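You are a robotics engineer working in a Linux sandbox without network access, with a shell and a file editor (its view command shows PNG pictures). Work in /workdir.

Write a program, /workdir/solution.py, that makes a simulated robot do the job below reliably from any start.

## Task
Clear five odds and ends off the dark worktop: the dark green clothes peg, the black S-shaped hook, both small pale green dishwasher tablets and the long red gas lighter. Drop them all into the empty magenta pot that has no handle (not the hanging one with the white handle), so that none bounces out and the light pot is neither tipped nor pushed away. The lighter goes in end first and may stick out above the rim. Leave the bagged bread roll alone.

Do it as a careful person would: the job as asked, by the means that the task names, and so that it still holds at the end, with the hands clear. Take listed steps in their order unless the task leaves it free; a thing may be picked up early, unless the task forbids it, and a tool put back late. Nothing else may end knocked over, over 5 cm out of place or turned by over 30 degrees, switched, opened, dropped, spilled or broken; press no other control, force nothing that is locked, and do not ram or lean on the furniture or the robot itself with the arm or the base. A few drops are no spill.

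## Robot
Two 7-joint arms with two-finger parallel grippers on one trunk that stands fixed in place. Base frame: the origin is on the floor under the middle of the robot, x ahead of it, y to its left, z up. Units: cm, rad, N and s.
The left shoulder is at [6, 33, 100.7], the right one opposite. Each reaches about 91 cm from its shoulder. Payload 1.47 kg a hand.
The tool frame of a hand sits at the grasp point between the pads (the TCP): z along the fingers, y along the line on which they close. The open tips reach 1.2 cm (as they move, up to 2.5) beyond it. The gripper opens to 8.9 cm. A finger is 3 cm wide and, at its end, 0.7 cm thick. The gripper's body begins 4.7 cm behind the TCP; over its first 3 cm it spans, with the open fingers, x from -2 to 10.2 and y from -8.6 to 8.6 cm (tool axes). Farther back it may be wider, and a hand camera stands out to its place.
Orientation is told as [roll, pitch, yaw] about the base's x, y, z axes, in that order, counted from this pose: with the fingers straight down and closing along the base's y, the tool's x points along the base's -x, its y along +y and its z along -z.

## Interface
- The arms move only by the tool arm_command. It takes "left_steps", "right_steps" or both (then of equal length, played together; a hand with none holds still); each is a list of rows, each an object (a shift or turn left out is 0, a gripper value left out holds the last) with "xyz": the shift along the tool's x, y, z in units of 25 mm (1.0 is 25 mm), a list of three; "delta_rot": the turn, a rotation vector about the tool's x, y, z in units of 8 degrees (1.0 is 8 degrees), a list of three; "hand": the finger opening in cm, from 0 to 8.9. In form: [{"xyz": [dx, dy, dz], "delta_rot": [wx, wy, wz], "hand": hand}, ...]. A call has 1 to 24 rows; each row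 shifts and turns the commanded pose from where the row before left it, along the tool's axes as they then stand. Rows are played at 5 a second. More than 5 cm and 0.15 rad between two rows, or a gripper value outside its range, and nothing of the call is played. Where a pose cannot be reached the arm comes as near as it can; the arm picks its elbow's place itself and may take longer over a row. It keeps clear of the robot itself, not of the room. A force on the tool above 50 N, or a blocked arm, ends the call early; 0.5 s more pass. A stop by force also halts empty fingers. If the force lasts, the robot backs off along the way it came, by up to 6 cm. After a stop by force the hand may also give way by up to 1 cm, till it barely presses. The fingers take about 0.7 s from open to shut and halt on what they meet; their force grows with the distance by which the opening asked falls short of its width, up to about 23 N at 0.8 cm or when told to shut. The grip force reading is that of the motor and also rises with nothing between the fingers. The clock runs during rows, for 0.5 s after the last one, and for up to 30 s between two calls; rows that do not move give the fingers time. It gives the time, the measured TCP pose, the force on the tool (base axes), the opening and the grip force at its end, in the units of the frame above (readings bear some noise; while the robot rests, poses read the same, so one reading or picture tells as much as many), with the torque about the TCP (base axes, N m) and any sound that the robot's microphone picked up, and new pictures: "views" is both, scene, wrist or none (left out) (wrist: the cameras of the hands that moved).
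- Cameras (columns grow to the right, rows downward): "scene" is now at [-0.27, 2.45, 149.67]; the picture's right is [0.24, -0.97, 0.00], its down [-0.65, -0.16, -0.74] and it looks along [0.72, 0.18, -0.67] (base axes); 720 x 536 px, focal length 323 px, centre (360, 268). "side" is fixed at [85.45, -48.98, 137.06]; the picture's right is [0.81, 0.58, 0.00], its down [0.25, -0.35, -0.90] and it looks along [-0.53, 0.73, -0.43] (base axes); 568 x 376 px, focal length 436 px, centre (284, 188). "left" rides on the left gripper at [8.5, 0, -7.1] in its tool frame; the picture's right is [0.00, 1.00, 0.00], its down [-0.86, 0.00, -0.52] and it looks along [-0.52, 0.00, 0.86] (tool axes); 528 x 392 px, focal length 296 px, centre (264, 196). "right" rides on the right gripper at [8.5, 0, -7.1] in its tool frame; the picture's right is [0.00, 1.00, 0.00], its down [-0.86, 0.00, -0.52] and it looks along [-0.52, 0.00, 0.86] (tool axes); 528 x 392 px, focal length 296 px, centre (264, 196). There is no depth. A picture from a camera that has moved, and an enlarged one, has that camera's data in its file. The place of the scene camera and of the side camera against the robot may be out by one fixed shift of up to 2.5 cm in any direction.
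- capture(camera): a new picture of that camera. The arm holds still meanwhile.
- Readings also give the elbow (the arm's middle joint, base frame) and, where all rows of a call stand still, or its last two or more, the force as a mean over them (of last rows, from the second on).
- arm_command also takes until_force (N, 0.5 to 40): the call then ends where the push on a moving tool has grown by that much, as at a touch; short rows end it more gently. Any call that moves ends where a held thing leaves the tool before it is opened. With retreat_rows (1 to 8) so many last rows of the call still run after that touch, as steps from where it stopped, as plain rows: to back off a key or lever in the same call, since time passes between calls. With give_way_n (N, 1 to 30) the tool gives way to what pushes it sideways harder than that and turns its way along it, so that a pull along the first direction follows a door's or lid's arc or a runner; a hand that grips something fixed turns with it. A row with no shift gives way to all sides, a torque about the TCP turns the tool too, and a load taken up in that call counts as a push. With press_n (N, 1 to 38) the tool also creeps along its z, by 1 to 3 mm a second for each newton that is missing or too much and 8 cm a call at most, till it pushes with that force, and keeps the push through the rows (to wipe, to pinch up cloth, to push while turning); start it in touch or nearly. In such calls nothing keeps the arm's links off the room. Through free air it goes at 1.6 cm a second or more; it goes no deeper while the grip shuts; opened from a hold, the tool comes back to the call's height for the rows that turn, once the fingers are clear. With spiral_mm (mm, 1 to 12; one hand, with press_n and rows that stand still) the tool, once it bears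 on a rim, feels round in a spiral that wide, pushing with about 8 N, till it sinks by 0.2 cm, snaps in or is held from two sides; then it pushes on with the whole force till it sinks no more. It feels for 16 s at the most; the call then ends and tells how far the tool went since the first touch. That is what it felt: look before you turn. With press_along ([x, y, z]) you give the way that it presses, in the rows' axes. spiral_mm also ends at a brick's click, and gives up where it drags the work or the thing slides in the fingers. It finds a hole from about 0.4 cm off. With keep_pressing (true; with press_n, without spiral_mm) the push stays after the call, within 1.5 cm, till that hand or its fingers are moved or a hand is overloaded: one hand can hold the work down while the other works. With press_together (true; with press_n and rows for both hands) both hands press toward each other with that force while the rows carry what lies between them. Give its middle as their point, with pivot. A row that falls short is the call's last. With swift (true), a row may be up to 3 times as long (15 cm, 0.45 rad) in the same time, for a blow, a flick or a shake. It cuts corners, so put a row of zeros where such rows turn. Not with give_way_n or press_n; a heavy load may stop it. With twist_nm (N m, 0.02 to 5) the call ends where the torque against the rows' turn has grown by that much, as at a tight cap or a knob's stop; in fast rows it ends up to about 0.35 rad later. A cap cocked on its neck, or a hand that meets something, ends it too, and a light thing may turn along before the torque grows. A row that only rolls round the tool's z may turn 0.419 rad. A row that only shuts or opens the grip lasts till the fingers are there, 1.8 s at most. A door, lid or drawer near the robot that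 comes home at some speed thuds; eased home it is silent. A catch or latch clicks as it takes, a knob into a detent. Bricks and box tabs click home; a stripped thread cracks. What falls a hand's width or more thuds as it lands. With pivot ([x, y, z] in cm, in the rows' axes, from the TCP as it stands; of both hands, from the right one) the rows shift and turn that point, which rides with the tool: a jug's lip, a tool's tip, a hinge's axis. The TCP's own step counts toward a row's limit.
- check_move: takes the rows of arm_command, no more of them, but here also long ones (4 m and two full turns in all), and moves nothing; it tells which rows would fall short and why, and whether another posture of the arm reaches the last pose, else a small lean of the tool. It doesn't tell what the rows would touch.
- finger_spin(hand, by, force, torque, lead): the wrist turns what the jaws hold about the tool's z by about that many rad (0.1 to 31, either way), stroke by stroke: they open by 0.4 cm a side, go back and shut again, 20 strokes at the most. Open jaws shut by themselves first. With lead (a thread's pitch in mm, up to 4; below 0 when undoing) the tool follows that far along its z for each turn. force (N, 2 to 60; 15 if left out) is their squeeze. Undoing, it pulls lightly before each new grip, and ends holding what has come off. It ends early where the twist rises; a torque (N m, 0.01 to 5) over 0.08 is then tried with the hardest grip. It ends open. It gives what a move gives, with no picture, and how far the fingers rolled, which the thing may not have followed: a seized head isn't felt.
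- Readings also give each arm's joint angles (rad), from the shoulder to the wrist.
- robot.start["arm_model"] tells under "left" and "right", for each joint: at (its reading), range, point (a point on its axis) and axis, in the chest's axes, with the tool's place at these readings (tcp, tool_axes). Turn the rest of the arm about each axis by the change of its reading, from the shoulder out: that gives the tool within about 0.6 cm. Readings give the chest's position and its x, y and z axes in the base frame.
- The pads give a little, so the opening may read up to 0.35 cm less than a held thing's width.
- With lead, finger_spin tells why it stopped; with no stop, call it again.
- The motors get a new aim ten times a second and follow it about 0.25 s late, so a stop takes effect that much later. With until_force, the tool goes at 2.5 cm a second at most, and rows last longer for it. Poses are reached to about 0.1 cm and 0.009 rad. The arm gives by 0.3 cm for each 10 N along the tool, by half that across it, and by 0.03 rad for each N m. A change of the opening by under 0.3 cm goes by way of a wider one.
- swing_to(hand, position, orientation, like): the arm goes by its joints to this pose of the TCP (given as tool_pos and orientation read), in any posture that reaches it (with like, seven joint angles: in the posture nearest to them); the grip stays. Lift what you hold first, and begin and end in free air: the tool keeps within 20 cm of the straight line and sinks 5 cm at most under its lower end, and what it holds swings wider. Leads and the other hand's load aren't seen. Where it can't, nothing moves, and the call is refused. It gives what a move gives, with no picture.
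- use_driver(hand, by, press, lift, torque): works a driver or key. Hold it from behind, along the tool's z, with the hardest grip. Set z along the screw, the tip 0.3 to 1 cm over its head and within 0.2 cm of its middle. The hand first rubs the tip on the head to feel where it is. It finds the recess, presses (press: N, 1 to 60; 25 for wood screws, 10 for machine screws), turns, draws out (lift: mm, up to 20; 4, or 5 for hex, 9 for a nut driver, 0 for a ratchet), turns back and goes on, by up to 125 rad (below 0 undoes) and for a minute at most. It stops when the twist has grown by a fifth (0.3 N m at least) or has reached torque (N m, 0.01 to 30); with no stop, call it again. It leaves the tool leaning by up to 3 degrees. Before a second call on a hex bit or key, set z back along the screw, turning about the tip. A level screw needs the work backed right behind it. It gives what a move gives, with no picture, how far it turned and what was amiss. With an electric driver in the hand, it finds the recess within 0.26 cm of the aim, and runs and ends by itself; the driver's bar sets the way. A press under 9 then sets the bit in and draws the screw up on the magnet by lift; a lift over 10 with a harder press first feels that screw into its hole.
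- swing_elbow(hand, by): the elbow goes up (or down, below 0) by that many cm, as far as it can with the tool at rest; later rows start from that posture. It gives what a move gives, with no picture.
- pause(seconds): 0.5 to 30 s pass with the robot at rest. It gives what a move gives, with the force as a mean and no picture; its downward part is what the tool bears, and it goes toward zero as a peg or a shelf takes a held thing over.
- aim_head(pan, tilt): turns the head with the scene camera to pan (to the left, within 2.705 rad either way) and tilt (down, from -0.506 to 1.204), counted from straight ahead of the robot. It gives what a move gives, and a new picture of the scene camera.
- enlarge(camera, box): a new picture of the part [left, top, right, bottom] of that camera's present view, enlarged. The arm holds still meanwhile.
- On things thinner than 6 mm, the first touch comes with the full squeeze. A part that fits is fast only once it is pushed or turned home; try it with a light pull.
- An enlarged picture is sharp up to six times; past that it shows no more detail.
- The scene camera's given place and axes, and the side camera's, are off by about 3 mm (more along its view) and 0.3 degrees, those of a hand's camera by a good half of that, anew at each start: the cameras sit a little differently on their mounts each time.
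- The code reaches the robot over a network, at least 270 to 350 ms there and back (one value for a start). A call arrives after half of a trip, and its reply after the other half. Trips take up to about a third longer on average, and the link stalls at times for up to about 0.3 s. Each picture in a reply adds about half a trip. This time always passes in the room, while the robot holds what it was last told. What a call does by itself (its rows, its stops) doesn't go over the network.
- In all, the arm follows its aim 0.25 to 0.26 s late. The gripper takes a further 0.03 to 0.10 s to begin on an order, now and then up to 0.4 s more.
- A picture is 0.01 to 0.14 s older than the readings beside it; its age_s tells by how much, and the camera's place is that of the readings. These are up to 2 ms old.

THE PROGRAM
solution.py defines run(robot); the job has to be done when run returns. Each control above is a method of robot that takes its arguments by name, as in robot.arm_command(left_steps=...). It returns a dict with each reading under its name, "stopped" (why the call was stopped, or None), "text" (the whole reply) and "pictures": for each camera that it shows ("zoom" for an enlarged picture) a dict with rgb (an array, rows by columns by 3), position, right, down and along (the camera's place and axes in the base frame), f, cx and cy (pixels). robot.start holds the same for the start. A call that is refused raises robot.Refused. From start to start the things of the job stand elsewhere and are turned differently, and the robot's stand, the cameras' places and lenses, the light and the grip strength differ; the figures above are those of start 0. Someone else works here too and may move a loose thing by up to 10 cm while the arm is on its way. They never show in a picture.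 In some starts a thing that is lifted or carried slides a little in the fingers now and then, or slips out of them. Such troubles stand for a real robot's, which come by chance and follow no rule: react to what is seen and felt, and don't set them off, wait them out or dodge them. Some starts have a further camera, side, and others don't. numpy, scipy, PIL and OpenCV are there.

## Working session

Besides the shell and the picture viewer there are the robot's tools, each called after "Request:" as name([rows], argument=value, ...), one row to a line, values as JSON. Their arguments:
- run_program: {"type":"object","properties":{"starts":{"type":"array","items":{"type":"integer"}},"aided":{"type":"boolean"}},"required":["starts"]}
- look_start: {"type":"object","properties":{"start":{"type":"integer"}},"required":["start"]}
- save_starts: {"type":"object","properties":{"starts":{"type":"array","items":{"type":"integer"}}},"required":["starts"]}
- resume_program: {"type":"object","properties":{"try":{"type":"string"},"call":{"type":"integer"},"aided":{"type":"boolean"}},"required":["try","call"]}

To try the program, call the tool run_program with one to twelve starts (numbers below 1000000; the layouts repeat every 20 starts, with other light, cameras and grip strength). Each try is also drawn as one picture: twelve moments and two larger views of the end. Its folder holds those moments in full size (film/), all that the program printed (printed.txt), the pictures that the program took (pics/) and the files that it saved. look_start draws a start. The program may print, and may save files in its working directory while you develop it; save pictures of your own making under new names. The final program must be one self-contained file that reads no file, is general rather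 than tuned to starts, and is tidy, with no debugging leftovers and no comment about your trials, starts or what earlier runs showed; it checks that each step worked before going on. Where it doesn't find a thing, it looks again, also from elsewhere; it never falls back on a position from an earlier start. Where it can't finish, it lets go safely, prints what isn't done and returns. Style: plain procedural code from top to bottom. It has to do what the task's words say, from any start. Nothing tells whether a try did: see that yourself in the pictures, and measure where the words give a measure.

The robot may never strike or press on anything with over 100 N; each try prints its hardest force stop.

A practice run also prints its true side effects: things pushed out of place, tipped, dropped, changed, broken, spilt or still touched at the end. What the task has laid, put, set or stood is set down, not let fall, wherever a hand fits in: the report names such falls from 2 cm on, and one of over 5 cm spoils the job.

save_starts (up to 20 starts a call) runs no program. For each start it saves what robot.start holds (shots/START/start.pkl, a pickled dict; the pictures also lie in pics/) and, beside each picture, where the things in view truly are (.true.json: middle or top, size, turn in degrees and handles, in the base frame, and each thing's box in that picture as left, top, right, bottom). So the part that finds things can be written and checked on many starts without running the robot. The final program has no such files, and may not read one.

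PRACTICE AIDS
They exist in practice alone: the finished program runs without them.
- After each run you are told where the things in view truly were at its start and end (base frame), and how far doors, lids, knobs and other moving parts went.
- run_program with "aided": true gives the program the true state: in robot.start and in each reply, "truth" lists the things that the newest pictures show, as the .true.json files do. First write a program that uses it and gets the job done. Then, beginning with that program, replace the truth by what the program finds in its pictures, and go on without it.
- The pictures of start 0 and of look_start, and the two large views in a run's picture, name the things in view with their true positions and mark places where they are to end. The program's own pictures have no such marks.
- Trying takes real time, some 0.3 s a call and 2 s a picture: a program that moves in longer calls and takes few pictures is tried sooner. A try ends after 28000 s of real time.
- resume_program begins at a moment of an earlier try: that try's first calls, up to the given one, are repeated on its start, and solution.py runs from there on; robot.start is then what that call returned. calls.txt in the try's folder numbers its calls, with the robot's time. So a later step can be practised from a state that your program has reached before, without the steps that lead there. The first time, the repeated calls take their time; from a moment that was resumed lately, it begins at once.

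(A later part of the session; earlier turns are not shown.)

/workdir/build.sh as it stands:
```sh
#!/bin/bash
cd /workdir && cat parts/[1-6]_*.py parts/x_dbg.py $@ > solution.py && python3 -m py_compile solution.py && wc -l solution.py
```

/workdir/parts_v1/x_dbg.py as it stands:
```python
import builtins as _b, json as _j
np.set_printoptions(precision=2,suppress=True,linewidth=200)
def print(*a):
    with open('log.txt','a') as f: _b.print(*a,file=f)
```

```bash
cd /workdir && cat parts/3_see.py
```

```text
# ---------------------------------------------------------------- seeing

def project(view, points):
    """Pixel places and depths of points."""
    offset = points - view["position"]
    depth = np.maximum(offset @ view["along"], 0.5)
    flat = np.stack([offset @ view["right"], offset @ view["down"]], -1)
    return flat * (view["f"] / depth)[..., None] + [view["cx"] - 0.5, view["cy"] - 0.5], depth


def sight_line(view, pixel):
    x, y = (pixel + 0.5 - [view["cx"], view["cy"]]) / view["f"]
    return unit(view["along"] + x * view["right"] + y * view["down"])


def at_height(view, pixel, height):
    """The point at that height which a pixel shows."""
    line = sight_line(view, pixel)
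    return view["position"] + line * (height - view["position"][2]) / min(line[2], -0.05)


def sample(view, image, points, outside):
    """The image's values where the points show."""
    pixels, _ = project(view, points)
    column, row = np.moveaxis(np.round(pixels).astype(int), -1, 0)
    inside = (column >= 0) & (column < image.shape[1]) & (row >= 0) & (row < image.shape[0])
    return np.where(inside, image[np.where(inside, row, 0), np.where(inside, column, 0)], outside)


def silhouette(view, points):
    """Mask of the convex outline of some points."""
    mask = np.zeros(view["rgb"].shape[:2], np.uint8)
    pixels = np.clip(project(view, points)[0], -9000, 9000)
    return cv2.fillConvexPoly(mask, cv2.convexHull(np.round(pixels).astype(np.int32)), 1) > 0


def morph(image, operation, size):
    kernel = cv2.getStructuringElement(cv2.MORPH_ELLIPSE, (int(size) | 1, int(size) | 1))
    return cv2.morphologyEx(image.astype(np.uint8), operation, kernel).astype(image.dtype)


def hands_mask(job, view):
    """Where the picture shows one of the two hands."""
    mask = np.zeros(view["rgb"].shape[:2], bool)
    for hand in ("left", "right"):
        tcp, axes = tool_of(job["reply"], hand)
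        balls = hand_balls(job["reply"][hand + "_finger_gap"])
        own = np.linalg.norm(tcp - view["position"]) < 13
        side, depth = balls[:, 1], balls[:, 2] - balls[0, 2]
        parts = [(sign * side > 0) & band for sign in (-1, 1)
                 for band in (depth > -3.5, (depth < -2.5) & (depth > -6.5) & (np.abs(balls[:, 0]) < 1.1))]
        for part in parts + ([] if own else [depth < -4]):
            corners = balls[part, None, :3] + balls[part, None, 3:] * np.concatenate([np.eye(3), -np.eye(3)])
            points = tcp + corners.reshape(-1, 3) @ axes.T
            if own or ((points - view["position"]) @ view["along"]).min() > 3:
                mask |= silhouette(view, points)
    return morph(mask, cv2.MORPH_DILATE, 9)


def worktop_mask(job, view):
    """Where the picture shows the stretch of worktop between the sink and the wall."""
    x, y = np.meshgrid(np.linspace(0.7, 44, 25), np.linspace(0.7, 46, 25))
    points = job["corner"] + np.stack([x.ravel(), y.ravel(), 0 * x.ravel()], 1)
    return silhouette(view, points)


def develop(job, picture):
    """A hand camera's picture with masks for the things' colours, for thin dark lines and for the hands."""
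    view = {key: np.asarray(value) for key, value in picture.items()}
    smooth = cv2.GaussianBlur(view["rgb"].astype(np.float32) / 255, (0, 0), 0.7)
    hue, colour, light = np.moveaxis(cv2.cvtColor(smooth, cv2.COLOR_RGB2HSV), -1, 0)
    view["light"], view["hands"] = light, hands_mask(job, view)
    view["magenta"] = (hue > 305) & (hue < 341) & (colour > 0.6) & (light > 0.09)
    scale = view["f"] * max(-view["along"][2], 0.7) / max(view["position"][2] - job["corner"][2], 10)
    grey = np.uint8(255 * light)
    ground = cv2.medianBlur(grey, int(min(9 * scale, 151)) | 1) / 255
    pale_green = (hue > 65) & (hue < 135) & (colour > 0.12) & (colour < 0.45) & (light > 0.25)
    white = (colour < 0.2) & (light > 1.9 * ground) & (light > 0.33) & worktop_mask(job, view)
    masks = {
        "pot": view["magenta"],
        "lighter": ((hue > 343) | (hue < 4)) & (colour > 0.45) & (light > 0.3),
        "tablet": morph(pale_green | white, cv2.MORPH_OPEN, max(0.55 * scale, 3)),
        "peg": (hue > 140) & (hue < 181) & (colour > 0.33) & (light > 0.06),
    }
    view["masks"] = {kind: morph(morph(mask, cv2.MORPH_OPEN, 3), cv2.MORPH_CLOSE, 7) for kind, mask in masks.items()}
    coloured = morph(np.any(list(view["masks"].values()), 0), cv2.MORPH_DILATE, 5)
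    beside = np.minimum(morph(grey, cv2.MORPH_CLOSE, max(0.85 * scale, 7)), 1.1 * cv2.medianBlur(grey, int(2 * scale) | 1))
    darkness = np.clip((beside - grey) / (beside + 5), 0, 0.4) * ~(coloured | view["hands"])
    view["darkness"], view["scale"] = cv2.GaussianBlur(darkness, (0, 0), 0.08 * scale), scale
    return view


def outlines(view, kind, least=25):
    """The patches of a kind's colour, largest first.

    Each comes with how far it reaches in every compass direction, and whether something may be
    hiding its true edge there.
    """
    mask = view["masks"][kind]
    cover = view["hands"].copy()
    for other in ("pot", "lighter") if kind != "pot" else ("lighter", "tablet", "peg"):
        if other != kind:
            cover |= view["masks"][other]
    cover[[0, -1]] = cover[:, [0, -1]] = True
    cover = morph(cover, cv2.MORPH_DILATE, 7)
    _, labels, stats, middles = cv2.connectedComponentsWithStats(mask.astype(np.uint8))
    found = []
    for i in 1 + np.argsort(-stats[1:, cv2.CC_STAT_AREA]):
        if stats[i, cv2.CC_STAT_AREA] < least:
            break
        rows, columns = np.nonzero(labels == i)
        reach = np.stack([columns, rows], 1) @ COMPASS.T
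        cut = ((reach > reach.max(0) - 1) & cover[rows, columns, None]).any(0)
        found.append({"view": view, "middle": middles[i], "area": len(rows), "reach": reach.max(0) + 0.3, "cut": cut})
    return found


def main_outlines(views, kind):
    """The largest patch of the pot's or the lighter's colour below each camera; the hanging pot is above."""
    found = []
    for view in views:
        found += [outline for outline in outlines(view, kind, 120) if sight_line(view, outline["middle"])[2] < -0.05][:1]
    return found


def points_of(thing):
    """The thing's points in the base frame; of a tablet only the upper part is bright."""
    points = thing["at"] + SHAPES[thing["kind"]] @ thing["axes"].T
    if thing["kind"] == "tablet":
        points[:, 2] = np.maximum(points[:, 2], points[:, 2].max() - 0.7)
    return points


def misfit(thing, seen):
    """By how much the thing overreaches each outline in each direction, in units of the likely error."""
    errors = []
    for outline in seen:
        pixels, depth = project(outline["view"], points_of(thing))
        over = ((pixels @ COMPASS.T).max(0) - outline["reach"]) * depth.mean() / outline["view"]["f"]
        errors.append(np.where(outline["cut"] & (over > 0), 0.02, 1) * over / (0.1 + 0.004 * depth.mean()))
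    return np.concatenate(errors)


def error_of(thing, seen):
    """The mean misfit along the edges that are in clear view."""
    return np.abs(misfit(thing, seen)).sum() / max(sum((~outline["cut"]).sum() for outline in seen), 1)


def fit(place, guess, spread, seen):
    """Adjust the numbers that `place` makes a thing from, within their likely spread, to match the outlines."""
    def residuals(numbers):
        return np.concatenate([misfit(place(numbers), seen), (numbers - guess) / spread])

    thing = place(least_squares(residuals, guess, loss="soft_l1", max_nfev=25, xtol=1e-4).x)
    return {**thing, "error": error_of(thing, seen), "seen": seen}


def resting(job, kind, rest, numbers):
    """A thing in one of its ways of resting on the worktop, at x, y and yaw."""
    tilt, height = RESTS[kind][rest]
    return {"kind": kind, "rest": rest, "at": np.array([*numbers[:2], job["corner"][2] + height]),
            "axes": turn(numbers[2] * UP) @ turn(tilt)}


def placings(job, kind, rest, view, pixel, count):
    """The x, y and yaw, for so many yaws, that bring a resting thing's middle to that pixel."""
    middle = points_of(resting(job, kind, rest, np.zeros(3))).mean(0)
    spot = at_height(view, pixel, middle[2])
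    return [np.array([*(spot - turn(yaw * UP) @ middle)[:2], yaw]) for yaw in np.arange(count) * 2 * np.pi / count]


def fit_resting(job, kind, seen):
    """The resting thing that best matches these outlines."""
    fits = []
    for rest in range(len(RESTS[kind])):
        place = partial(resting, job, kind, rest)
        guesses = placings(job, kind, rest, seen[0]["view"], seen[0]["middle"], 1 if kind == "pot" else 18)
        guesses.sort(key=lambda guess: error_of(place(guess), seen))
        fits += [fit(place, guess, np.array([30, 30, 3]), seen) for guess in guesses[:3]]
    return min(fits, key=lambda thing: thing["error"] + 0.3 * (thing["rest"] > 0))


def fit_loose(thing, seen, slack, sway):
    """The thing shifted and turned about its middle, by about so much at most, to match the outlines."""
    middle = points_of(thing).mean(0)

    def place(numbers):
        spin = turn(numbers[3:])
        return {**thing, "at": middle + numbers[:3] + spin @ (thing["at"] - middle), "axes": spin @ thing["axes"]}

    return fit(place, np.zeros(6), np.repeat([slack, sway], 3), seen)


def on_worktop(job, point):
    x, y = (point - job["corner"])[:2]
    return -1 < x < 44 and (-1.5 < y < (46 if x < 13 else 38) or x < 8 and -40 < y < 0)


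def in_sight(job, view, point, but=None):
    """Whether nothing known stands between the camera and the point."""
    line = point + np.linspace(0, 0.9, 60)[:, None] * (view["position"] - point)
    tall = [thing for thing in job["things"] if thing["kind"] == "lighter" and thing is not but]
    room = obstacles({**job, "things": tall, "left_arm": []}, margin=-0.3)
    return not sample(view, view["hands"], point, True) and distance(room, line).min() > 0


def find_hook(job, view):
    """The hook where its wire best follows thin dark lines on the worktop, in a list of one or none."""
    def darkness(pixels):
        return map_coordinates(view["darkness"], [pixels[..., 1], pixels[..., 0]], order=1)

    def wire(rest, numbers):
        return project(view, points_of(resting(job, "hook", rest, numbers)))[0]

    crowd = cv2.GaussianBlur(np.float32(view["darkness"] > 0.2), (0, 0), 1.5 * view["scale"]) * worktop_mask(job, view)
    peaks = np.argwhere((crowd > 0.03) & (crowd == cv2.dilate(crowd, np.ones((31, 31)))))[:, ::-1]
    peaks = [peak for peak in peaks if in_sight(job, view, at_height(view, peak, job["corner"][2] + 1))]
    shifts = np.stack(grid(*[np.linspace(-1.8, 1.8, 17) * view["scale"]] * 2), 1)
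    fits = []
    for peak in sorted(peaks, key=lambda peak: -crowd[peak[1], peak[0]])[:4]:
        for rest in range(len(RESTS["hook"])):
            wires = np.array([wire(rest, guess) for guess in placings(job, "hook", rest, view, peak, 48)])
            scores = darkness(wires[:, None] + shifts[:, None]).mean(-1)
            yaw, shift = np.unravel_index(scores.argmax(), scores.shape)
            guess = placings(job, "hook", rest, view, peak + shifts[shift], 48)[yaw]
            numbers = least_squares(lambda numbers: 0.5 - darkness(wire(rest, numbers)), guess, x_scale=[1, 1, 0.4], max_nfev=20).x
            pixels = wire(rest, numbers)
            length = np.linalg.norm(np.diff(pixels[:len(HOOK_WIRE)], axis=0), axis=1).sum()
            if (darkness(pixels) > 0.16).mean() > 0.8:
                fits.append(((darkness(pixels) - 0.12).mean() * length, {**resting(job, "hook", rest, numbers), "error": 1-(darkness(pixels) > 0.16).mean(), "dark": darkness(pixels).mean()}))
    return [max(fits, key=lambda pair: pair[0])[1]] if fits else []


def find_solids(job, view, kind):
    """The pegs or tablets that a view shows on the worktop, the best matches first."""
    found = []
    for outline in outlines(view, kind):
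        spot = at_height(view, outline["middle"], job["corner"][2] + 1)
        area = outline["area"] * (project(view, spot)[1] / view["f"]) ** 2
        if 3 < area < 24 and outline["cut"].mean() < 0.4 and on_worktop(job, spot) and in_sight(job, view, spot):
            found.append(fit_resting(job, kind, [outline]))
    return sorted([thing for thing in found if thing["error"] < 1.1], key=lambda thing: thing["error"])


def bare_floor(job, view):
    """How far each point of the pot's floor is from the wall and from what lies on it, as seen from above."""
    bright = np.percentile(view["light"][view["masks"]["pot"]], 50)
    bare = sample(view, view["magenta"] & (view["light"] > 0.4 * bright), job["pot"]["at"] + POT_FLOOR, False)
    return 0.15 * distance_transform_edt(bare & (np.linalg.norm(POT_FLOOR, axis=-1) < POT_FOOT - 0.1))


def step_in_light(views, places, along, across):
    """Which of the places has bright before it and dark behind it, all along a line; and how clearly."""
    points = places[:, None] + across
    steps = []
    for view in views:
        light = np.where(view["hands"], np.nan, view["light"])
        before, behind = (sample(view, light, points + side * along, np.nan) for side in (-0.45, 0.45))
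        steps.append(np.clip((before - behind) / (before + behind + 0.05), -0.3, 0.3))
    steps = np.concatenate(steps, 1)
    contrast = np.nansum(steps, 1) / (np.isfinite(steps).sum(1) + 15)
    best = (contrast > 0.8 * contrast.max()) & (np.abs(np.arange(len(places)) - contrast.argmax()) < 10)
    return places[best].mean(0) if best.any() else places[0], contrast.max()


def find_corner(job, views):
    """Where the worktop's front edge meets the line of the sink's left edge, or None."""
    ahead, left = np.eye(3)[:2]
    front, sharp = step_in_light(views, job["pot"]["at"] - np.arange(4, 40, 0.1)[:, None] * ahead, ahead,
                                 np.arange(-35, 25, 0.5)[:, None] * left)
    corner, clear = step_in_light(views, front - np.arange(4, 40, 0.1)[:, None] * left, left,
                                  np.arange(15, 31, 0.25)[:, None] * ahead)
    job["dbg"] = (sharp, clear)  # DEBUG
    return corner if min(sharp, clear) > 0.12 else None
```

```bash
cd /workdir && cat parts/4_plan.py parts/5_move.py
```

```text
# ---------------------------------------------------------------- obstacles and planning

def rods_of(thing):
    """A thing as rods (end, end, radius) in the base frame."""
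    return [(thing["at"] + thing["axes"] @ np.array(a), thing["at"] + thing["axes"] @ np.array(b), r)
            for a, b, r in RODS[thing["kind"]]]


def obstacles(job, but=None, hollow=False, margin=0.4):
    """What the hand must keep off."""
    bottle, broad = job["corner"] + BOTTLE, np.array([2.0, -1.7, 0])
    rods = [(bottle + s * broad + 2 * UP, bottle + s * broad + 13 * UP, 3.2 + margin) for s in (-1, 0, 1)]
    rods += [(bottle + 13 * UP, bottle + 16 * UP, 3.4 + margin), (bottle + 16 * UP, bottle + 22.5 * UP, 2 + margin)]
    rods += job["left_arm"]
    for thing in job["things"]:
        if thing is not but:
            rods += [(a, b, r + (margin + 0.1 if thing["kind"] == "lighter" else -0.3)) for a, b, r in rods_of(thing)]
    return {"boxes": FITTINGS + job["corner"] + np.array([[-margin], [margin]]), "rods": rods, "hollow": hollow,
            "pot": job["pot"]["at"], "edge": job["corner"][0] - 2, "top": job["corner"][2]}


def distance(room, points):
    """Distance from points to the nearest obstacle other than the worktop."""
    flat = points.reshape(-1, 3).astype(np.float32)
    low, high = flat.min(0), flat.max(0)
    x, y, z = (flat - room["pot"].astype(np.float32)).T
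    out = np.hypot(x, y) - POT_FOOT - (POT_RIM - POT_FOOT) * np.minimum(z / POT_HEIGHT, 1)
    out = np.maximum(np.abs(out + 0.1) - 0.1 if room["hollow"] else out, 0)
    best = np.hypot(out, np.maximum(z - POT_HEIGHT, 0))
    for a, b in room["boxes"].astype(np.float32):
        if (np.maximum(a - high, low - b) < 9).all():
            gap = np.maximum(np.maximum(a - flat, flat - b), 0)
            best = np.minimum(best, np.sqrt(np.einsum("ij,ij->i", gap, gap)))
    for a, b, radius in room["rods"]:
        if (np.maximum(np.minimum(a, b) - high, low - np.maximum(a, b)) < 9 + radius).all():
            gap, run = flat - a.astype(np.float32), (b - a).astype(np.float32)
            gap -= np.clip(gap @ run / (run @ run), 0, 1)[:, None] * run
            best = np.minimum(best, np.sqrt(np.einsum("ij,ij->i", gap, gap)) - radius)
    return best.reshape(points.shape[:-1])


def clearance(job, room, poses, balls, links=None):
    """Least room round hand, load and forearm at an array of poses, counted up to 3 cm.

    The finger plates and the load may come right down to the worktop.
    """
    axes = axes_of(poses)
    points = poses[..., None, :3] + balls[:, :3] @ axes.swapaxes(-1, -2)
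    least = (distance(room, points) - balls[:, 3]).min(-1)
    floor = np.hypot(points[..., 2] - room["top"], np.maximum(room["edge"] - points[..., 0], 0))
    floor = np.where((points[..., 2] < room["top"]) & (points[..., 0] > room["edge"]), -floor, floor) - balls[:, 3]
    body = np.zeros(len(balls), bool)
    body[PLATE_BALLS:len(hand_balls(OPEN))] = True
    least = np.minimum(least, floor[..., body].min(-1))
    least = np.minimum(least, np.where(floor[..., ~body].min(-1) < -0.7, -1, 3))
    if links is None:
        wrist = wrist_centre(job, poses, axes)
        elbow = wrist + 35 * unit(job["shoulder"] + 25 * UP - wrist)
    else:
        wrist, elbow = links[..., 4, :], links[..., 3, :]
    arm = wrist[..., None, :] + np.linspace(0, 1, 6)[:, None] * (elbow - wrist)[..., None, :]
    girth = np.array([6.0, 5.5, 5.5, 6.5, 8.0, 9.0])
    floor = np.hypot(np.maximum(arm[..., 2] - room["top"], 0), np.maximum(room["edge"] - arm[..., 0], 0))
    return np.minimum(least, (np.minimum(distance(room, arm), floor) - girth).min(-1))


def strides(a, b):
    """How many steps of 2 cm or 0.1 rad lie between two poses."""
    change = b - a
    return np.maximum(np.linalg.norm(change[..., :3], axis=-1) / 2, np.linalg.norm(change[..., 3:], axis=-1) / 0.1)


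def joined(corners, count=None):
    """Evenly spaced poses along straight legs through the corners."""
    corners = np.array(corners)
    marks = np.concatenate([[0], np.cumsum(strides(corners[:-1], corners[1:]) + 1e-6)])
    at = np.linspace(0, marks[-1], (count or int(marks[-1]) + 1) + 1)[1:]
    return np.stack([np.interp(at, marks, column) for column in corners.T], 1)


def route(job, room, goal, balls, then):
    """Corners of a short free way to the goal from which the arm can go on to the poses `then`, or None."""
    def raised(pose, height, back):
        toward = unit((job["shoulder"] - pose[:3]) * [1, 1, 0])
        return shifted(pose, back * toward + max(height - pose[2], 0) * UP)

    start = job["aim"]
    ways = [[start, goal]]
    middle = (start + goal) / 2
    for height, back in itertools.product(room["top"] + np.array([10, 17, 23, 29, 35]), (0, 7, 15)):
        first, last = raised(start, height, back), raised(goal, height, back)
        ways += [[start, raised(middle, height, back), goal], [start, first, goal], [start, last, goal],
                 [start, first, last, goal]]
        if back:
            ways.append([start, first, raised(middle, height, 2 * back), last, goal])
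    lengths = np.array([strides(np.array(way[:-1]), np.array(way[1:])).sum() for way in ways])
    ends = min(clearance(job, room, np.array([start, goal]), balls).min(), 2.5)
    best = None
    for batch in np.array_split(np.argsort(lengths), [1, 8, 28]):
        paths = np.array([joined(ways[i], int(lengths[batch].max()) + 2) for i in batch])
        steps = paths.shape[1]
        paths = np.concatenate([paths, np.tile(joined([goal, *then]), (len(batch), 1, 1))], 1)
        _, links, good = follow(job, job["joints"], paths)
        if good.any():
            room_left = clearance(job, room, paths[good, :steps], balls, links[good, :steps]).min(1)
            worth = np.minimum(room_left, ends - 0.1) - 0.002 * lengths[batch[good]]
            k = int(np.argmax(worth))
            if best is None or room_left[k] > best[1]:
                best = (ways[batch[good][k]][1:], room_left[k])
            if best[1] >= ends - 0.1:
                break
    return best[0] if best is not None and best[1] > min(0.3, ends - 0.1) else None


def leaning_axes(closing, pitch, roll):
    """Tool axes that close along that heading, pitched about it and then rolled."""
    zero = np.zeros_like(pitch)
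    return (turn((closing - np.pi / 2)[:, None] * UP) @ FINGERS_DOWN
            @ turn(np.stack([zero, pitch, zero], 1)) @ turn(np.stack([roll, zero, zero], 1)))


def grid(*ranges):
    return [column.ravel() for column in np.meshgrid(*ranges, indexing="ij")]


def backed(poses, by):
    return shifted(poses, -by * axes_of(poses)[..., 2])


def ranked(job, room, poses, hovers, cost, balls, least_room=0.15):
    """The poses that are in reach and free, also on the way from their hovers, best first."""
    away = strides(job["aim"], hovers)
    cost = cost + 0.008 * away - 0.3 * np.exp(-away / 2)
    order = np.flatnonzero(within_reach(job, poses) & within_reach(job, hovers))
    order = order[np.argsort(cost[order])][:1500]
    least = np.full(len(order), 3.0)
    for part in (0, 1, 0.5, 0.2, 0.75):
        if len(order):
            least = np.minimum(least, clearance(job, room, poses[order] + part * (hovers - poses)[order], balls))
            order, least = order[least > least_room], least[least > least_room]
    score = 1.6 * np.minimum(least, 1.0) + 0.5 * np.minimum(least, 2.0) - cost[order]
    return [{"pose": poses[order[k]], "hover": hovers[order[k]], "score": score[k], "clear": least[k]} for k in np.argsort(-score)]


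def reachable(job, options, load=np.zeros((0, 4))):
    """The best option to whose hover a way leads, with that way, or None."""
    tried = []
    for option in options:
        if len(tried) < 14 and all(strides(option["hover"], hover) > 1.5 for hover in tried):
            tried.append(option["hover"])
            balls = np.concatenate([hand_balls(option.get("gap", job["reply"]["right_finger_gap"])), load])
            way = route(job, obstacles(job), option["hover"], balls, [option["pose"], option["hover"]])
            if way is not None:
                return {**option, "way": way}
    return None


def view_options(job, spot):
    """Poses whose camera looks down on that spot of the worktop, best first."""
    out = spot - job["shoulder"]
    swerve, slant, height = grid(np.radians([-60, -30, 0, 30, 60]), [0, 0.15, 0.3], [31, 35.5, 40])
    axes = leaning_axes(np.arctan2(out[1], out[0]) - np.pi / 2 + swerve, 0.54 + slant, 0 * slant)
    camera = spot - (height / np.cos(slant))[:, None] * (axes @ [-0.515, 0, 0.857])
    poses = pose_of(job, camera - axes @ [8.5, 0, -7.1], axes)
    cost = 0.6 * np.abs(swerve) + 6 * slant + 0.1 * np.abs(height - 35.5)
    return ranked(job, obstacles(job), poses, poses, cost, hand_balls(OPEN), least_room=1.5)


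def pinches(thing):
    """The ways to pinch a lying thing: place, heading of the closing line, width and leeway."""
    if thing["kind"] == "hook":
        points = points_of(thing)
        across = unit(np.cross(UP, thing["axes"][:, 0]))
        ends = points[[(points @ across).argmin(), (points @ across).argmax()]]
        ways = [(ends.mean(0), across, np.ptp(points @ across) + 0.3, 0.3)]
    else:
        ways = [(thing["at"] + thing["axes"] @ place, thing["axes"] @ line, width, leeway)
                for place, line, width, leeway in PINCHES[thing["kind"]]]
    return [(place, np.arctan2(line[1], line[0]), width, leeway) for place, line, width, leeway in ways if abs(line[2]) < 0.5]


def low_grasps(job, pinch, gap, skews):
    """Poses and costs that pinch something low, with the finger tips just off the worktop."""
    place, heading, width, leeway = pinch
    flip, skew, pitch, roll, slide = grid([0, np.pi], np.radians(skews), np.radians(np.arange(-63, 64, 7)),
                                          np.radians([-24, -16, -8, 0, 8, 16, 24]), [-leeway, 0, leeway])
    axes = leaning_axes(heading + flip + skew, pitch, roll)
    corners = np.array([(x, s * (g / 2 + 0.4), tip_reach(g)) for x in (-1.5, 1.5) for s in (-1, 1) for g in (width, gap)])
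    height = 0.2 - (axes[:, 2] @ corners.T).min(1)
    x, z = grid(np.linspace(-1.4, 1.4, 15), tip_reach(width) - np.linspace(0.1, 2.9, 15))
    plate = np.stack([x, 0 * x, z], 1) @ axes.swapaxes(1, 2)
    touching = plate[..., 2] + (height + np.abs(axes[:, 2, 1]) * width / 2)[:, None] < 1.4
    area = touching.sum(1) * 0.04
    middle = (plate * touching[..., None]).sum(1) / np.maximum(touching.sum(1), 1)[:, None]
    position = place + slide[:, None] * [-np.sin(heading), np.cos(heading), 0] - middle
    position[:, 2] = job["corner"][2] + height
    cost = 0.9 * np.abs(pitch) + 3.0 * np.abs(roll) + 1.5 * np.abs(skew) + 0.3 * np.abs(slide) + 0.8 * np.maximum(1.2 - area, 0)
    keep = area > 0.45
    return pose_of(job, position[keep], axes[keep]), cost[keep]


def upright_grasps(job, thing):
    """Poses and costs for taking the standing lighter near its top, well above the button."""
    closing, pitch = grid(np.radians(np.arange(0, 360, 10)), np.radians(np.r_[-65:-20:5, 25:70:5]))
    axes = leaning_axes(closing, pitch, 0 * pitch)
    position = thing["at"] + LIGHTER_HOLD * UP - 0.8 * axes[..., 2] * [1, 1, 0]
    broad = axes[..., 1] @ thing["axes"][:, 0]
    cost = 1.2 * np.abs(np.abs(pitch) - 0.75) + 0.8 * np.abs(broad) + 0.4 * (axes[:, 2, 0] < 0)
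    return pose_of(job, position, axes), cost


def grasp_options(job, thing):
    """Free grasps of a thing, best first."""
    if thing["kind"] == "lighter" and thing["rest"] == 0:
        families = [(5.5, 2.1, *upright_grasps(job, thing))]
    else:
        families = []
        for pinch in pinches(thing):
            spares = [(2.0, [-10, 0, 10], 0), (1.2, [0], 0.6)]
            spares += [(2.7, [-18, 18], 0), (3.5, [-30, 30], 0)] if thing["kind"] == "peg" else []
            for spare, skews, penalty in spares:
                poses, cost = low_grasps(job, pinch, pinch[2] + spare, skews)
                if thing["kind"] == "lighter":
                    end = unit(thing["at"] + 12 * thing["axes"][:, 2] - pinch[0])
                    upended = np.arccos(axes_of(poses)[..., 2] @ end)
                    poses, cost = poses[upended < 1.25], (cost + 2.5 * np.abs(upended - 0.75))[upended < 1.25]
                families.append((pinch[2] + spare, pinch[2], poses, cost + penalty + 0.1 * pinch[2]))
    options = []
    for gap, width, poses, cost in families:
        found = ranked(job, obstacles(job, but=thing), poses, backed(poses, 8), cost, hand_balls(gap))
        options += [{**option, "gap": gap, "width": width} for option in found]
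    return sorted(options, key=lambda option: -option["score"])


def in_hand(job, thing):
    """A thing in the frame of the right tool."""
    axes = axes_of(job["pose"])
    return {**thing, "at": (thing["at"] - job["pose"][:3]) @ axes, "axes": axes.T @ thing["axes"]}


def in_room(job, held):
    """A held thing in the base frame."""
    axes = axes_of(job["pose"])
    return {**held, "at": job["pose"][:3] + axes @ held["at"], "axes": axes @ held["axes"]}


def balls_of(thing):
    """A thing as balls (x, y, z, radius)."""
    return np.array([[*(a + part * (b - a)), radius] for a, b, radius in rods_of(thing)
                     for part in np.linspace(0, 1, 2 + int(np.linalg.norm(b - a) / 1.5))])


def drop_options(job, held, gap):
    """Poses that hold a small thing as deep in the mouth of the pot as the hand fits, best first."""
    closing, pitch, depth, beyond = grid(np.radians(np.arange(0, 360, 20)), np.radians(np.arange(-49, 50, 7)),
                                         [-3.6, -2.8, -2.0, -1.2, -0.4, 0.8], [0, 0.8])
    axes, load = leaning_axes(closing, pitch, 0 * pitch), balls_of(held)
    position = (job["pot"]["at"] + (POT_HEIGHT + depth)[:, None] * UP
                + beyond[:, None] * unit(axes[..., 2] * [1, 1, 0]) - axes @ load[:, :3].mean(0))
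    poses = pose_of(job, position, axes)
    hovers = shifted(backed(poses, 2.5), (3.5 - depth)[:, None] * UP)
    cost = 0.3 * depth + 0.3 * beyond + 0.8 * np.abs(pitch)
    return ranked(job, obstacles(job, hollow=True), poses, hovers, cost, np.concatenate([hand_balls(gap), load]))


def leading_end(held):
    """The end of the held lighter that is farther from the fingers, and the way from it along the lighter."""
    shaft = held["axes"][:, 2]
    if -held["at"] @ shaft > LIGHTER_LENGTH / 2:
        return held["at"], shaft
    return held["at"] + LIGHTER_LENGTH * shaft, -shaft


def stand_options(job, held, gap, spot):
    """Poses that stand the held lighter on that spot of the pot's floor, leaning close to the wall, best first."""
    end, shaft = leading_end(held)
    side = unit(np.cross([0, 1, 0], shaft))
    heading, toward, lean = grid(np.radians(np.arange(0, 360, 15)), np.radians(np.arange(0, 360, 30)),
                                 np.radians(np.arange(3, 24, 2)))
    leaning = turn(lean[:, None] * np.stack([-np.sin(toward), np.cos(toward), 0 * lean], 1))
    axes = leaning @ turn(heading[:, None] * UP) @ np.stack([side, np.cross(shaft, side), shaft])
    poses = pose_of(job, job["pot"]["at"] + spot - axes @ end, axes)
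    hovers = shifted(poses, np.tile((POT_HEIGHT + 1.5) * UP, (len(poses), 1)))
    room, load = obstacles(job, hollow=True), balls_of(held)
    upper = load[(load[:, :3] - end) @ shaft > 5]
    to_wall = (distance(room, poses[:, None, :3] + upper[:, :3] @ axes.swapaxes(1, 2)) - upper[:, 3]).min(1)
    inside = np.linalg.norm(spot[:2] + POT_HEIGHT * leaning[:, :2, 2], axis=1) < POT_RIM - 1
    keep = inside & (to_wall > 0.3)
    cost = 1.5 * to_wall + 2 * lean
    return ranked(job, room, poses[keep], hovers[keep], cost[keep], hand_balls(gap))


def standing_spots(job):
    """Spots of the pot's floor for the end of the lighter, the freest first."""
    out = np.linalg.norm(POT_FLOOR[..., :2], axis=-1)
    worth = np.where(out < 2.6, np.minimum(job["floor"], 1.3) + 0.05 * out, -1)
    spots = []
    for _ in range(5):
        spots.append(POT_FLOOR[np.unravel_index(worth.argmax(), worth.shape)])
        worth[np.linalg.norm(POT_FLOOR - spots[-1], axis=-1) < 1.5] = -1
    return spots

# ---------------------------------------------------------------- moving

def note(job, reply):
    """Keep the newest readings."""
    job["reply"] = reply
    job["joints"] = np.array(reply["right_joint angles"])
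    job["pose"] = pose_of(job, *tool_of(reply, "right"), job["joints"][6])
    if reply["stopped"] or "aim" not in job:
        job["aim"] = job["pose"]
    return reply


def move(job, corners, pace=3.5, **options):
    """Play straight legs through the corners at `pace` cm a row. True if nothing stopped them."""
    poses = [job["aim"]]
    for corner in corners:
        change = corner - poses[-1]
        steps = max(np.linalg.norm(change[:3]) / pace, np.linalg.norm(change[3:]) / 0.1)
        count = int(steps + 1.9) if steps > 1 else 1
        weights = np.minimum(np.minimum(np.arange(count), np.arange(count)[::-1]) + 0.6, 1)
        poses += list(poses[-1] + np.cumsum(weights)[:, None] / weights.sum() * change)
    poses = np.array(poses)
    axes = axes_of(poses)
    rows = [{"xyz": ((poses[k + 1, :3] - poses[k, :3]) @ axes[k] / 2.5).tolist(),
             "delta_rot": (Rotation.from_matrix(axes[k].T @ axes[k + 1]).as_rotvec() / np.radians(8)).tolist()}
            for k in range(len(poses) - 1)]
    for first in range(0, len(rows), 24):
        job["aim"] = poses[min(first + 24, len(rows))]
        reply = note(job, job["robot"].arm_command(right_steps=rows[first:first + 24], **options))
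        print("  mv t", reply["t"], np.round(job["aim"], 2), "err", np.round(job["pose"] - job["aim"], 2), "gap", reply["right_finger_gap"], "F", reply["right_ft_force"], "q", job["joints"].round(2), reply["stopped"])  # DEBUG
        if reply["stopped"]:
            return False
    return True


def set_gap(job, gap):
    reply = note(job, job["robot"].arm_command(right_steps=[{"hand": float(gap)}]))
    print("  gap", gap, reply["right_finger_gap"], reply["right_grasp_force"], reply["right_ft_force"], reply["stopped"])  # DEBUG
    return reply["right_finger_gap"]


def swing(job, hand, joints):
    """Bring an arm into a posture by its joints."""
    tcp, axes, _, _ = forward(job, np.array([joints]), hand)
    angles = Rotation.from_matrix(axes[0] @ FINGERS_DOWN).as_euler("xyz")
    reply = note(job, job["robot"].swing_to(hand=hand, position=tcp[0].tolist(), orientation=angles.tolist(),
                                            like=[float(angle) for angle in joints]))
    job["aim"] = job["pose"]
    print("  swing t", reply["t"], hand, reply[hand + "_joint angles"], reply[hand + "_tool_pos"], reply["stopped"])  # DEBUG
    return not reply["stopped"]


def park_left_arm(job):
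    """Draw the left arm back, the elbow first away from the side wall, its camera on the worktop."""
    swing(job, "left", [-0.05, -0.25, 0.2, 1.6, 0.0, 1.8, -2.4])
    swing(job, "left", [-0.5, -1.31, 0.0, 2.71, 0.68, 1.48, 1.95])
    tcp, axes, _, _ = forward(job, np.array([job["reply"]["left_joint angles"]]), "left")
    job["left_arm"] = [(tcp[0] - 4 * axes[0][:, 2], tcp[0] - 25 * axes[0][:, 2], 12.0)]
```

```bash
cd /workdir && cat parts/6_job.py parts/x_dbg.py
```

```text
# ---------------------------------------------------------------- keeping track

def photograph(job):
    """New views from the right and the left hand camera."""
    views = [develop(job, job["robot"].capture(camera=hand)["pictures"][hand]) for hand in ("right", "left")]
    dump(job, views)  # DEBUG
    return views


def relocate(job, kind, old, seen):
    """The pot or the lighter fitted to new outlines, and to earlier ones too if it has stayed where it was."""
    if old is not None and "rest" in old and error_of(old, seen) < 3:
        pooled = fit_resting(job, kind, seen + old["seen"][:4])
        if error_of(pooled, seen) < 1.2:
            return pooled
    fresh = fit_resting(job, kind, seen)
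    clear = sum((~outline["cut"]).sum() for outline in seen)
    return fresh if fresh["error"] < 1.3 and clear > 14 else None


def track_pot(job, views):
    seen = main_outlines(views, "pot")
    pot = relocate(job, "pot", job["pot"], seen) if seen else None
    for outline in seen if pot is None else []:
        pot = pot or relocate(job, "pot", job["pot"], [outline])
    job["pot"], job["pot_seen"] = pot or job["pot"], pot is not None


def lighter_in_pot(job, seen):
    """The lighter leaning in the pot, either end down, if that matches the outlines."""
    guesses = []
    for flip, toward, yaw in itertools.product((0, np.pi), np.arange(0, 6.2, 0.52), (0, 0.8, 1.6, 2.4)):
        axes = turn(toward * UP) @ turn([0, 0.3, 0]) @ turn(yaw * UP) @ turn([flip, 0, 0])
        end = job["pot"]["at"] + 0.6 * UP
        guesses.append({"kind": "lighter", "at": end - (flip > 0) * LIGHTER_LENGTH * axes[:, 2], "axes": axes})
    guesses.sort(key=lambda guess: error_of(guess, seen))
    lighter = min((fit_loose(guess, seen, 2, 0.4) for guess in guesses[:6]), key=lambda thing: thing["error"])
    ends = lighter["at"] + np.array([[0], [LIGHTER_LENGTH]]) * lighter["axes"][:, 2] - job["pot"]["at"]
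    low = ends[ends[:, 2].argmin()]
    print("   in pot?", round(lighter["error"], 2), ends.tolist())  # DEBUG
    return lighter if lighter["error"] < 1.6 and np.hypot(*low[:2]) < POT_RIM and low[2] < 6 else None


def track_lighter(job, views):
    """Follow the lighter, which may stand or lie on the worktop or lean in the pot; there it has no "rest"."""
    old = next((thing for thing in job["things"] if thing["kind"] == "lighter"), None)
    seen = main_outlines(views, "lighter")
    new = relocate(job, "lighter", old, seen) if seen else None
    if new is not None and distance(obstacles({**job, "things": []}), balls_of(new)[:, :3]).min() <= 0:
        new = None
    if new is None and seen and job["dropped"].count("lighter"):
        new = lighter_in_pot(job, seen)
    if new is not None or old is not None and in_sight(job, views[0], points_of(old).mean(0), old) and not seen:
        job["things"] = [thing for thing in job["things"] if thing is not old] + ([{**new, "fresh": True}] if new else [])


def track_small(job, view, kind):
    """Take in the sightings of a kind; earlier ones stand where the view can't show them."""
    found = find_hook(job, view) if kind == "hook" else find_solids(job, view, kind)
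    hidden = [old for old in job["things"] if old["kind"] == kind and not in_clear_view(job, view, old)
              and all(np.linalg.norm(new["at"] - old["at"]) > 2.5 for new in found)]
    kept = ([{**new, "fresh": True} for new in found] + hidden)[:WANTED.count(kind)]
    job["things"] = [thing for thing in job["things"] if thing["kind"] != kind] + kept


def in_clear_view(job, view, thing):
    points = points_of(thing)
    return all(in_sight(job, view, point + 0.3 * UP) for point in points[::len(points) // 8])


def look(job, views=None):
    """Bring the map of the worktop up to date. What these views show is marked fresh."""
    views = views or photograph(job)
    for thing in job["things"]:
        thing["fresh"] = False
    track_pot(job, views)
    track_lighter(job, views)
    for kind in ("peg", "hook", "tablet"):
        track_small(job, views[0], kind)
    show(job, views)  # DEBUG
    return views


def go_over(job, spot):
    """Bring the right camera over a spot of the worktop."""
    if job["reply"]["right_finger_gap"] > OPEN - 1 or True:
        option = reachable(job, view_options(job, spot))
    return option is not None and move(job, option["way"])


def loose_things(job):
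    """The things that are still on the worktop, in the order of the task."""
    return sorted((thing for thing in job["things"] if "rest" in thing), key=lambda thing: WANTED.index(thing["kind"]))


def unaccounted(job):
    """The kinds that are neither known to be on the worktop nor in the pot."""
    known = [thing["kind"] for thing in job["things"]] + [kind for kind in job["dropped"] if kind != "lighter"]
    return [kind for i, kind in enumerate(WANTED) if WANTED[:i + 1].count(kind) > known.count(kind)]


def search(job):
    """Look from more and more places till everything is accounted for."""
    spots = [job["pot"]["at"] + [x, y, 0] for x, y in ((-8, 8), (6, -9), (-8, -12), (7, 6))]
    spots += [job["corner"] + [x, y, 0] for x, y in ((10, 0), (8, 20), (8, 36), (30, 4), (6, -18))]
    for spot in spots:
        if unaccounted(job) and go_over(job, spot):
            look(job)


def look_into_pot(job):
    """Look from straight above the pot. Gives the area of its floor that has changed since last time."""
    for _ in range(3):
        spot = job["pot"]["at"]
        go_over(job, spot)
        view = look(job)[0]
        if job["pot_seen"] and np.linalg.norm(job["pot"]["at"] - spot) < 3:
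            before, job["floor"] = job["floor"], bare_floor(job, view)
            return 0.15 ** 2 * morph((before > 0) != (job["floor"] > 0), cv2.MORPH_OPEN, 1).sum()
    return 0


def find_workplace(job):
    """Find the pot, the height of the worktop and its edges. True if they were found."""
    def place(numbers):
        return {"kind": "pot", "rest": 0, "at": numbers, "axes": np.eye(3)}

    views, job["corner"] = [], job["shoulder"] - 15 * UP
    for shift in (None, (-8, -12), (-14, -16), (-14, -4)):
        if shift:
            go_over(job, job["pot"]["at"] + [*shift, 0])
        views = photograph(job) + views
        seen = main_outlines(views[:2], "pot")
        if not seen:
            return False
        guess = seen[-1]["view"]["position"] + 45 * sight_line(seen[-1]["view"], seen[-1]["middle"])
        job["pot"] = fit(place, guess, 100, seen)
        # Till the edges are seen, the kitchen is taken to be as near to the pot as it can be.
        job["corner"] = job["pot"]["at"] - [19, 19, 0]
        corner = find_corner(job, views[:-2:2]) if shift else None
        print("pot", job["pot"]["at"], job["pot"]["error"], "corner", corner, job.get("dbg"))  # DEBUG
        if corner is not None and job["pot"]["error"] < 1.3:
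            job["corner"] = corner
            look(job)
            return True
    return False


# ---------------------------------------------------------------- the job

def same_thing(job, thing):
    """The thing as the map has it now, or None."""
    alike = [other for other in loose_things(job) if other["kind"] == thing["kind"]]
    return min(alike, key=lambda other: np.linalg.norm(other["at"] - thing["at"]), default=None)


def apart(a, b):
    """How far a thing has moved between two sightings."""
    return np.linalg.norm(points_of(a).mean(0) - points_of(b).mean(0))


def approach(job, thing, grasp):
    """Bring the open fingers in line with a thing, and follow it if it has been moved.

    Gives the thing and its grasp as last seen, or None.
    """
    for _ in range(5):
        set_gap(job, grasp["gap"])
        if not move(job, grasp["way"]):
            return None
        look(job)
        planned, thing = thing, same_thing(job, thing)
        grasp = thing and reachable(job, grasp_options(job, thing))
        print("  at hover", thing and (thing["fresh"], round(apart(thing, planned), 2)), grasp and (grasp["pose"], grasp["gap"], round(grasp["clear"], 2)))  # DEBUG
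        if not grasp:
            return None
        if strides(job["aim"], grasp["hover"]) < 2 and apart(thing, planned) < 1.5:
            set_gap(job, grasp["gap"])
            return (thing, grasp) if move(job, grasp["way"], pace=2) else None
    return None


def lower_to_worktop(job, grasp):
    """Feel for the worktop with the finger tips and stop just above it."""
    if not move(job, [backed(grasp["pose"], 1.2)], pace=0.5, until_force=4):
        return False
    if move(job, [grasp["pose"], shifted(grasp["pose"], -0.9 * UP)], pace=0.2, until_force=3):
        return False
    rise = 0.2 + tip_reach(grasp["width"]) - tip_reach(grasp["gap"])
    if job["pose"][2] + rise > grasp["pose"][2] + 0.7:
        return False
    return move(job, [np.array([*grasp["pose"][:2], job["pose"][2] + rise, *grasp["pose"][3:]])])


def pick_up(job, thing, grasp):
    """Take a thing off the worktop. Gives it in the tool's frame, or None with the hand open and drawn back."""
    found = approach(job, thing, grasp)
    if found is None:
        return None
    thing, grasp = found
    standing = thing["kind"] == "lighter" and thing["rest"] == 0
    there = move(job, [backed(grasp["pose"], 4.5)], pace=2)
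    if there and standing:
        look(job)
        now = same_thing(job, thing)
        there = now is not None and apart(now, thing) < 0.7 and move(job, [grasp["pose"]], pace=1.5)
    elif there:
        there = lower_to_worktop(job, grasp)
    if there and 0.45 < set_gap(job, 0) < grasp["gap"] - 0.2:
        held = in_hand(job, thing)
        job["things"] = [other for other in job["things"] if other["kind"] != thing["kind"] or apart(other, thing) > 1]
        if move(job, [backed(job["aim"], 2.5)], pace=1.5) or job["reply"]["right_finger_gap"] > 0.45:
            return {**held, "way_out": grasp["hover"]}
    set_gap(job, grasp["gap"])
    move(job, [backed(job["aim"], 1), grasp["hover"]], pace=2)
    return None


def holding(job):
    return job["reply"]["right_finger_gap"] > 0.2 and "no longer" not in str(job["reply"]["stopped"])


def carry_to_pot(job, held, options):
    """Carry a thing over the pot, and follow the pot if it has been moved. `options` plans for a held thing.

    Gives the thing as it is then held and the option whose hover is reached, or None.
    """
    option = reachable(job, options(held), balls_of(held))
    if option is None:
        move(job, [held["way_out"]], pace=2)
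        option = reachable(job, options(held), balls_of(held))
    for _ in range(5):
        if option is None:
            return None
        move(job, option["way"], pace=2.5)
        if not holding(job):
            return None
        views, planned = photograph(job), job["pot"]["at"]
        track_pot(job, views)
        seen = main_outlines(views, "lighter")
        if held["kind"] == "lighter" and seen:
            fitted = fit_loose(in_room(job, held), seen, 0.6, 0.12)
            print("   held", round(fitted["error"], 2), fitted["at"] - in_room(job, held)["at"], fitted["axes"][:, 2])  # DEBUG
            held = in_hand(job, fitted) if fitted["error"] < 1.6 else held
        show(job, views, in_room(job, held))  # DEBUG
        option = reachable(job, options(held), balls_of(held))
        print("  over pot", job["pot_seen"], option and (option["pose"], round(option["clear"], 2)))  # DEBUG
        if option and strides(job["aim"], option["hover"]) < 2 and np.linalg.norm(job["pot"]["at"] - planned) < 1.5:
            move(job, option["way"], pace=2)
            return (held, option) if holding(job) else None
    return None


def drop_in_pot(job, held):
    """Let a small thing go inside the mouth of the pot."""
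    gap = job["reply"]["right_finger_gap"] + 1.2
    found = carry_to_pot(job, held, lambda held: drop_options(job, held, gap))
    if found is None:
        return False
    move(job, [found[1]["pose"]], pace=1.5)
    set_gap(job, gap)
    move(job, [found[1]["hover"]], pace=2)
    return True


def stand_in_pot(job, held):
    """Stand the lighter on the floor of the pot, between the other things, and let it lean on the wall."""
    gap = job["reply"]["right_finger_gap"] + 2.0
    for number, spot in enumerate(standing_spots(job)):
        found = carry_to_pot(job, held, lambda held: stand_options(job, held, gap, spot))
        if not holding(job):
            return False
        if found is None:
            continue
        held, option = found
        move(job, [shifted(option["pose"], 5.5 * UP)], pace=1.5)
        move(job, [shifted(option["pose"], -0.5 * UP)], pace=0.3, until_force=2)
        height = job["pose"][2] - option["pose"][2]
        print("  spot", spot, "height", height)  # DEBUG
        body_first = -held["at"] @ held["axes"][:, 2] < LIGHTER_LENGTH / 2
        if height < (4 if body_first else 0.9 + 0.5 * number):
            set_gap(job, gap)
            job["robot"].pause(seconds=0.7)
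            move(job, [backed(job["aim"], 3), shifted(backed(job["aim"], 7), 3 * UP)], pace=1.5)
            return True
        move(job, [option["hover"]], pace=2)
    return False


def let_go_safely(job, held):
    """Set what the hand may still hold down on the worktop."""
    print("LET GO")  # DEBUG
    set_gap(job, job["reply"]["right_finger_gap"] + 2.5)


def clear_worktop(job):
    """Bring the things into the pot one by one, looking anew after each try."""
    search(job)
    look_into_pot(job)
    for _ in range(16):
        if not loose_things(job):
            search(job)
        plans = ((thing, reachable(job, grasp_options(job, thing))) for thing in loose_things(job))
        thing, grasp = next((plan for plan in plans if plan[1]), (None, None))
        if thing is None:
            return
        print("==", thing["kind"], thing["at"], grasp["pose"], grasp["gap"], round(grasp["clear"], 2))  # DEBUG
        held = pick_up(job, thing, grasp)
        if held is None:
            go_over(job, thing["at"] * [1, 1, 0] + job["corner"] * UP)
            look(job)
            continue
        deliver = stand_in_pot if held["kind"] == "lighter" else drop_in_pot
        if deliver(job, held):
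            job["dropped"].append(held["kind"])
        else:
            let_go_safely(job, held)
        change = look_into_pot(job)
        print("  change", change, job["dropped"])  # DEBUG


def run(robot):
    start = robot.start
    job = {"robot": robot, "model": start["arm_model"], "chest": np.array(start["chest position"]),
           "things": [], "dropped": [], "left_arm": [], "floor": np.zeros(POT_FLOOR.shape[:2])}
    job["shoulder"] = job["chest"] + job["model"]["right"]["point"][0]
    note(job, start)
    park_left_arm(job)
    if not find_workplace(job):
        print("Not done: the pot and the edges of the worktop were not found.")
        return
    clear_worktop(job)
    go_over(job, job["corner"] + [4, 0, 0])
    left = [thing["kind"] for thing in loose_things(job)]
    if left or unaccounted(job):
        say("Not done: still on the worktop:", left, "not found:", unaccounted(job))
    else:
        say("Done: all five things are in the pot.")


import builtins as _b, pickle as _p
np.set_printoptions(precision=2,suppress=True,linewidth=200)
say=_b.print
_n=[0]
def print(*a):
    with open('log.txt','a') as f: _b.print(*a,file=f)
def dump(job,views):
    _n[0]+=1
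    keep={k:job[k] for k in ('corner','dropped','aim','pose','joints','model','chest','shoulder','left_arm') if k in job}
    keep['reply']={k:v for k,v in job['reply'].items() if k not in('pictures','text')}
    slim=lambda t:{k:v for k,v in t.items() if k!='seen'}
    keep['things']=[slim(t) for t in job['things']];keep['pot']=slim(job['pot']) if 'pot' in job else None
    keep['pics']=[{k:v[k] for k in ('rgb','position','right','down','along','f','cx','cy')} for v in views]
    _p.dump(keep,open('look%03d.pkl'%_n[0],'wb'))
def show(job,views,held=None):
    print(' look%d'%_n[0],'pot',job['pot']['at'],job['pot_seen'],round(job['pot']['error'],2),' | '.join('%s%s r%s %s y%d e%.2f'%(t['kind'][:3],'*' if t.get('fresh') else '',t.get('rest'),t['at'][:2].round(1),np.degrees(np.arctan2(t['axes'][1,0],t['axes'][0,0])),t['error']) for t in job['things']))
    ims=[]
    for v in views:
        im=(255*(v['rgb'][:,:,::-1]/255)**.7).astype('u1').copy()
        for t in job['things']+[job['pot']]+([held] if held else []):
            px=np.clip(project(v,points_of(t))[0],-5000,5000)
            cv2.polylines(im,[np.round(px[:17]).astype('i4') if t['kind']=='hook' else cv2.convexHull(np.round(px).astype('i4'))],t['kind']!='hook',(255,255,255) if t.get('fresh',True) else (0,200,255),1)
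        ims.append(im)
    cv2.putText(ims[0],str(_n[0]),(5,25),0,.8,(0,255,255),2)
    cv2.imwrite('look%03d.jpg'%_n[0],np.hstack(ims))
```

```bash
cd /workdir && ./build.sh && ls runs | tail -20
```

```text
1219 solution.py
007_start1
007_start19
007_start3
007_start4
007_start6
007_start8
008_start1
008_start19
008_start4
008_start6
009_start20
009_start23
009_start25
009_start27
009_start28
009_start31
009_start33
009_start36
009_start37
009_start38
```

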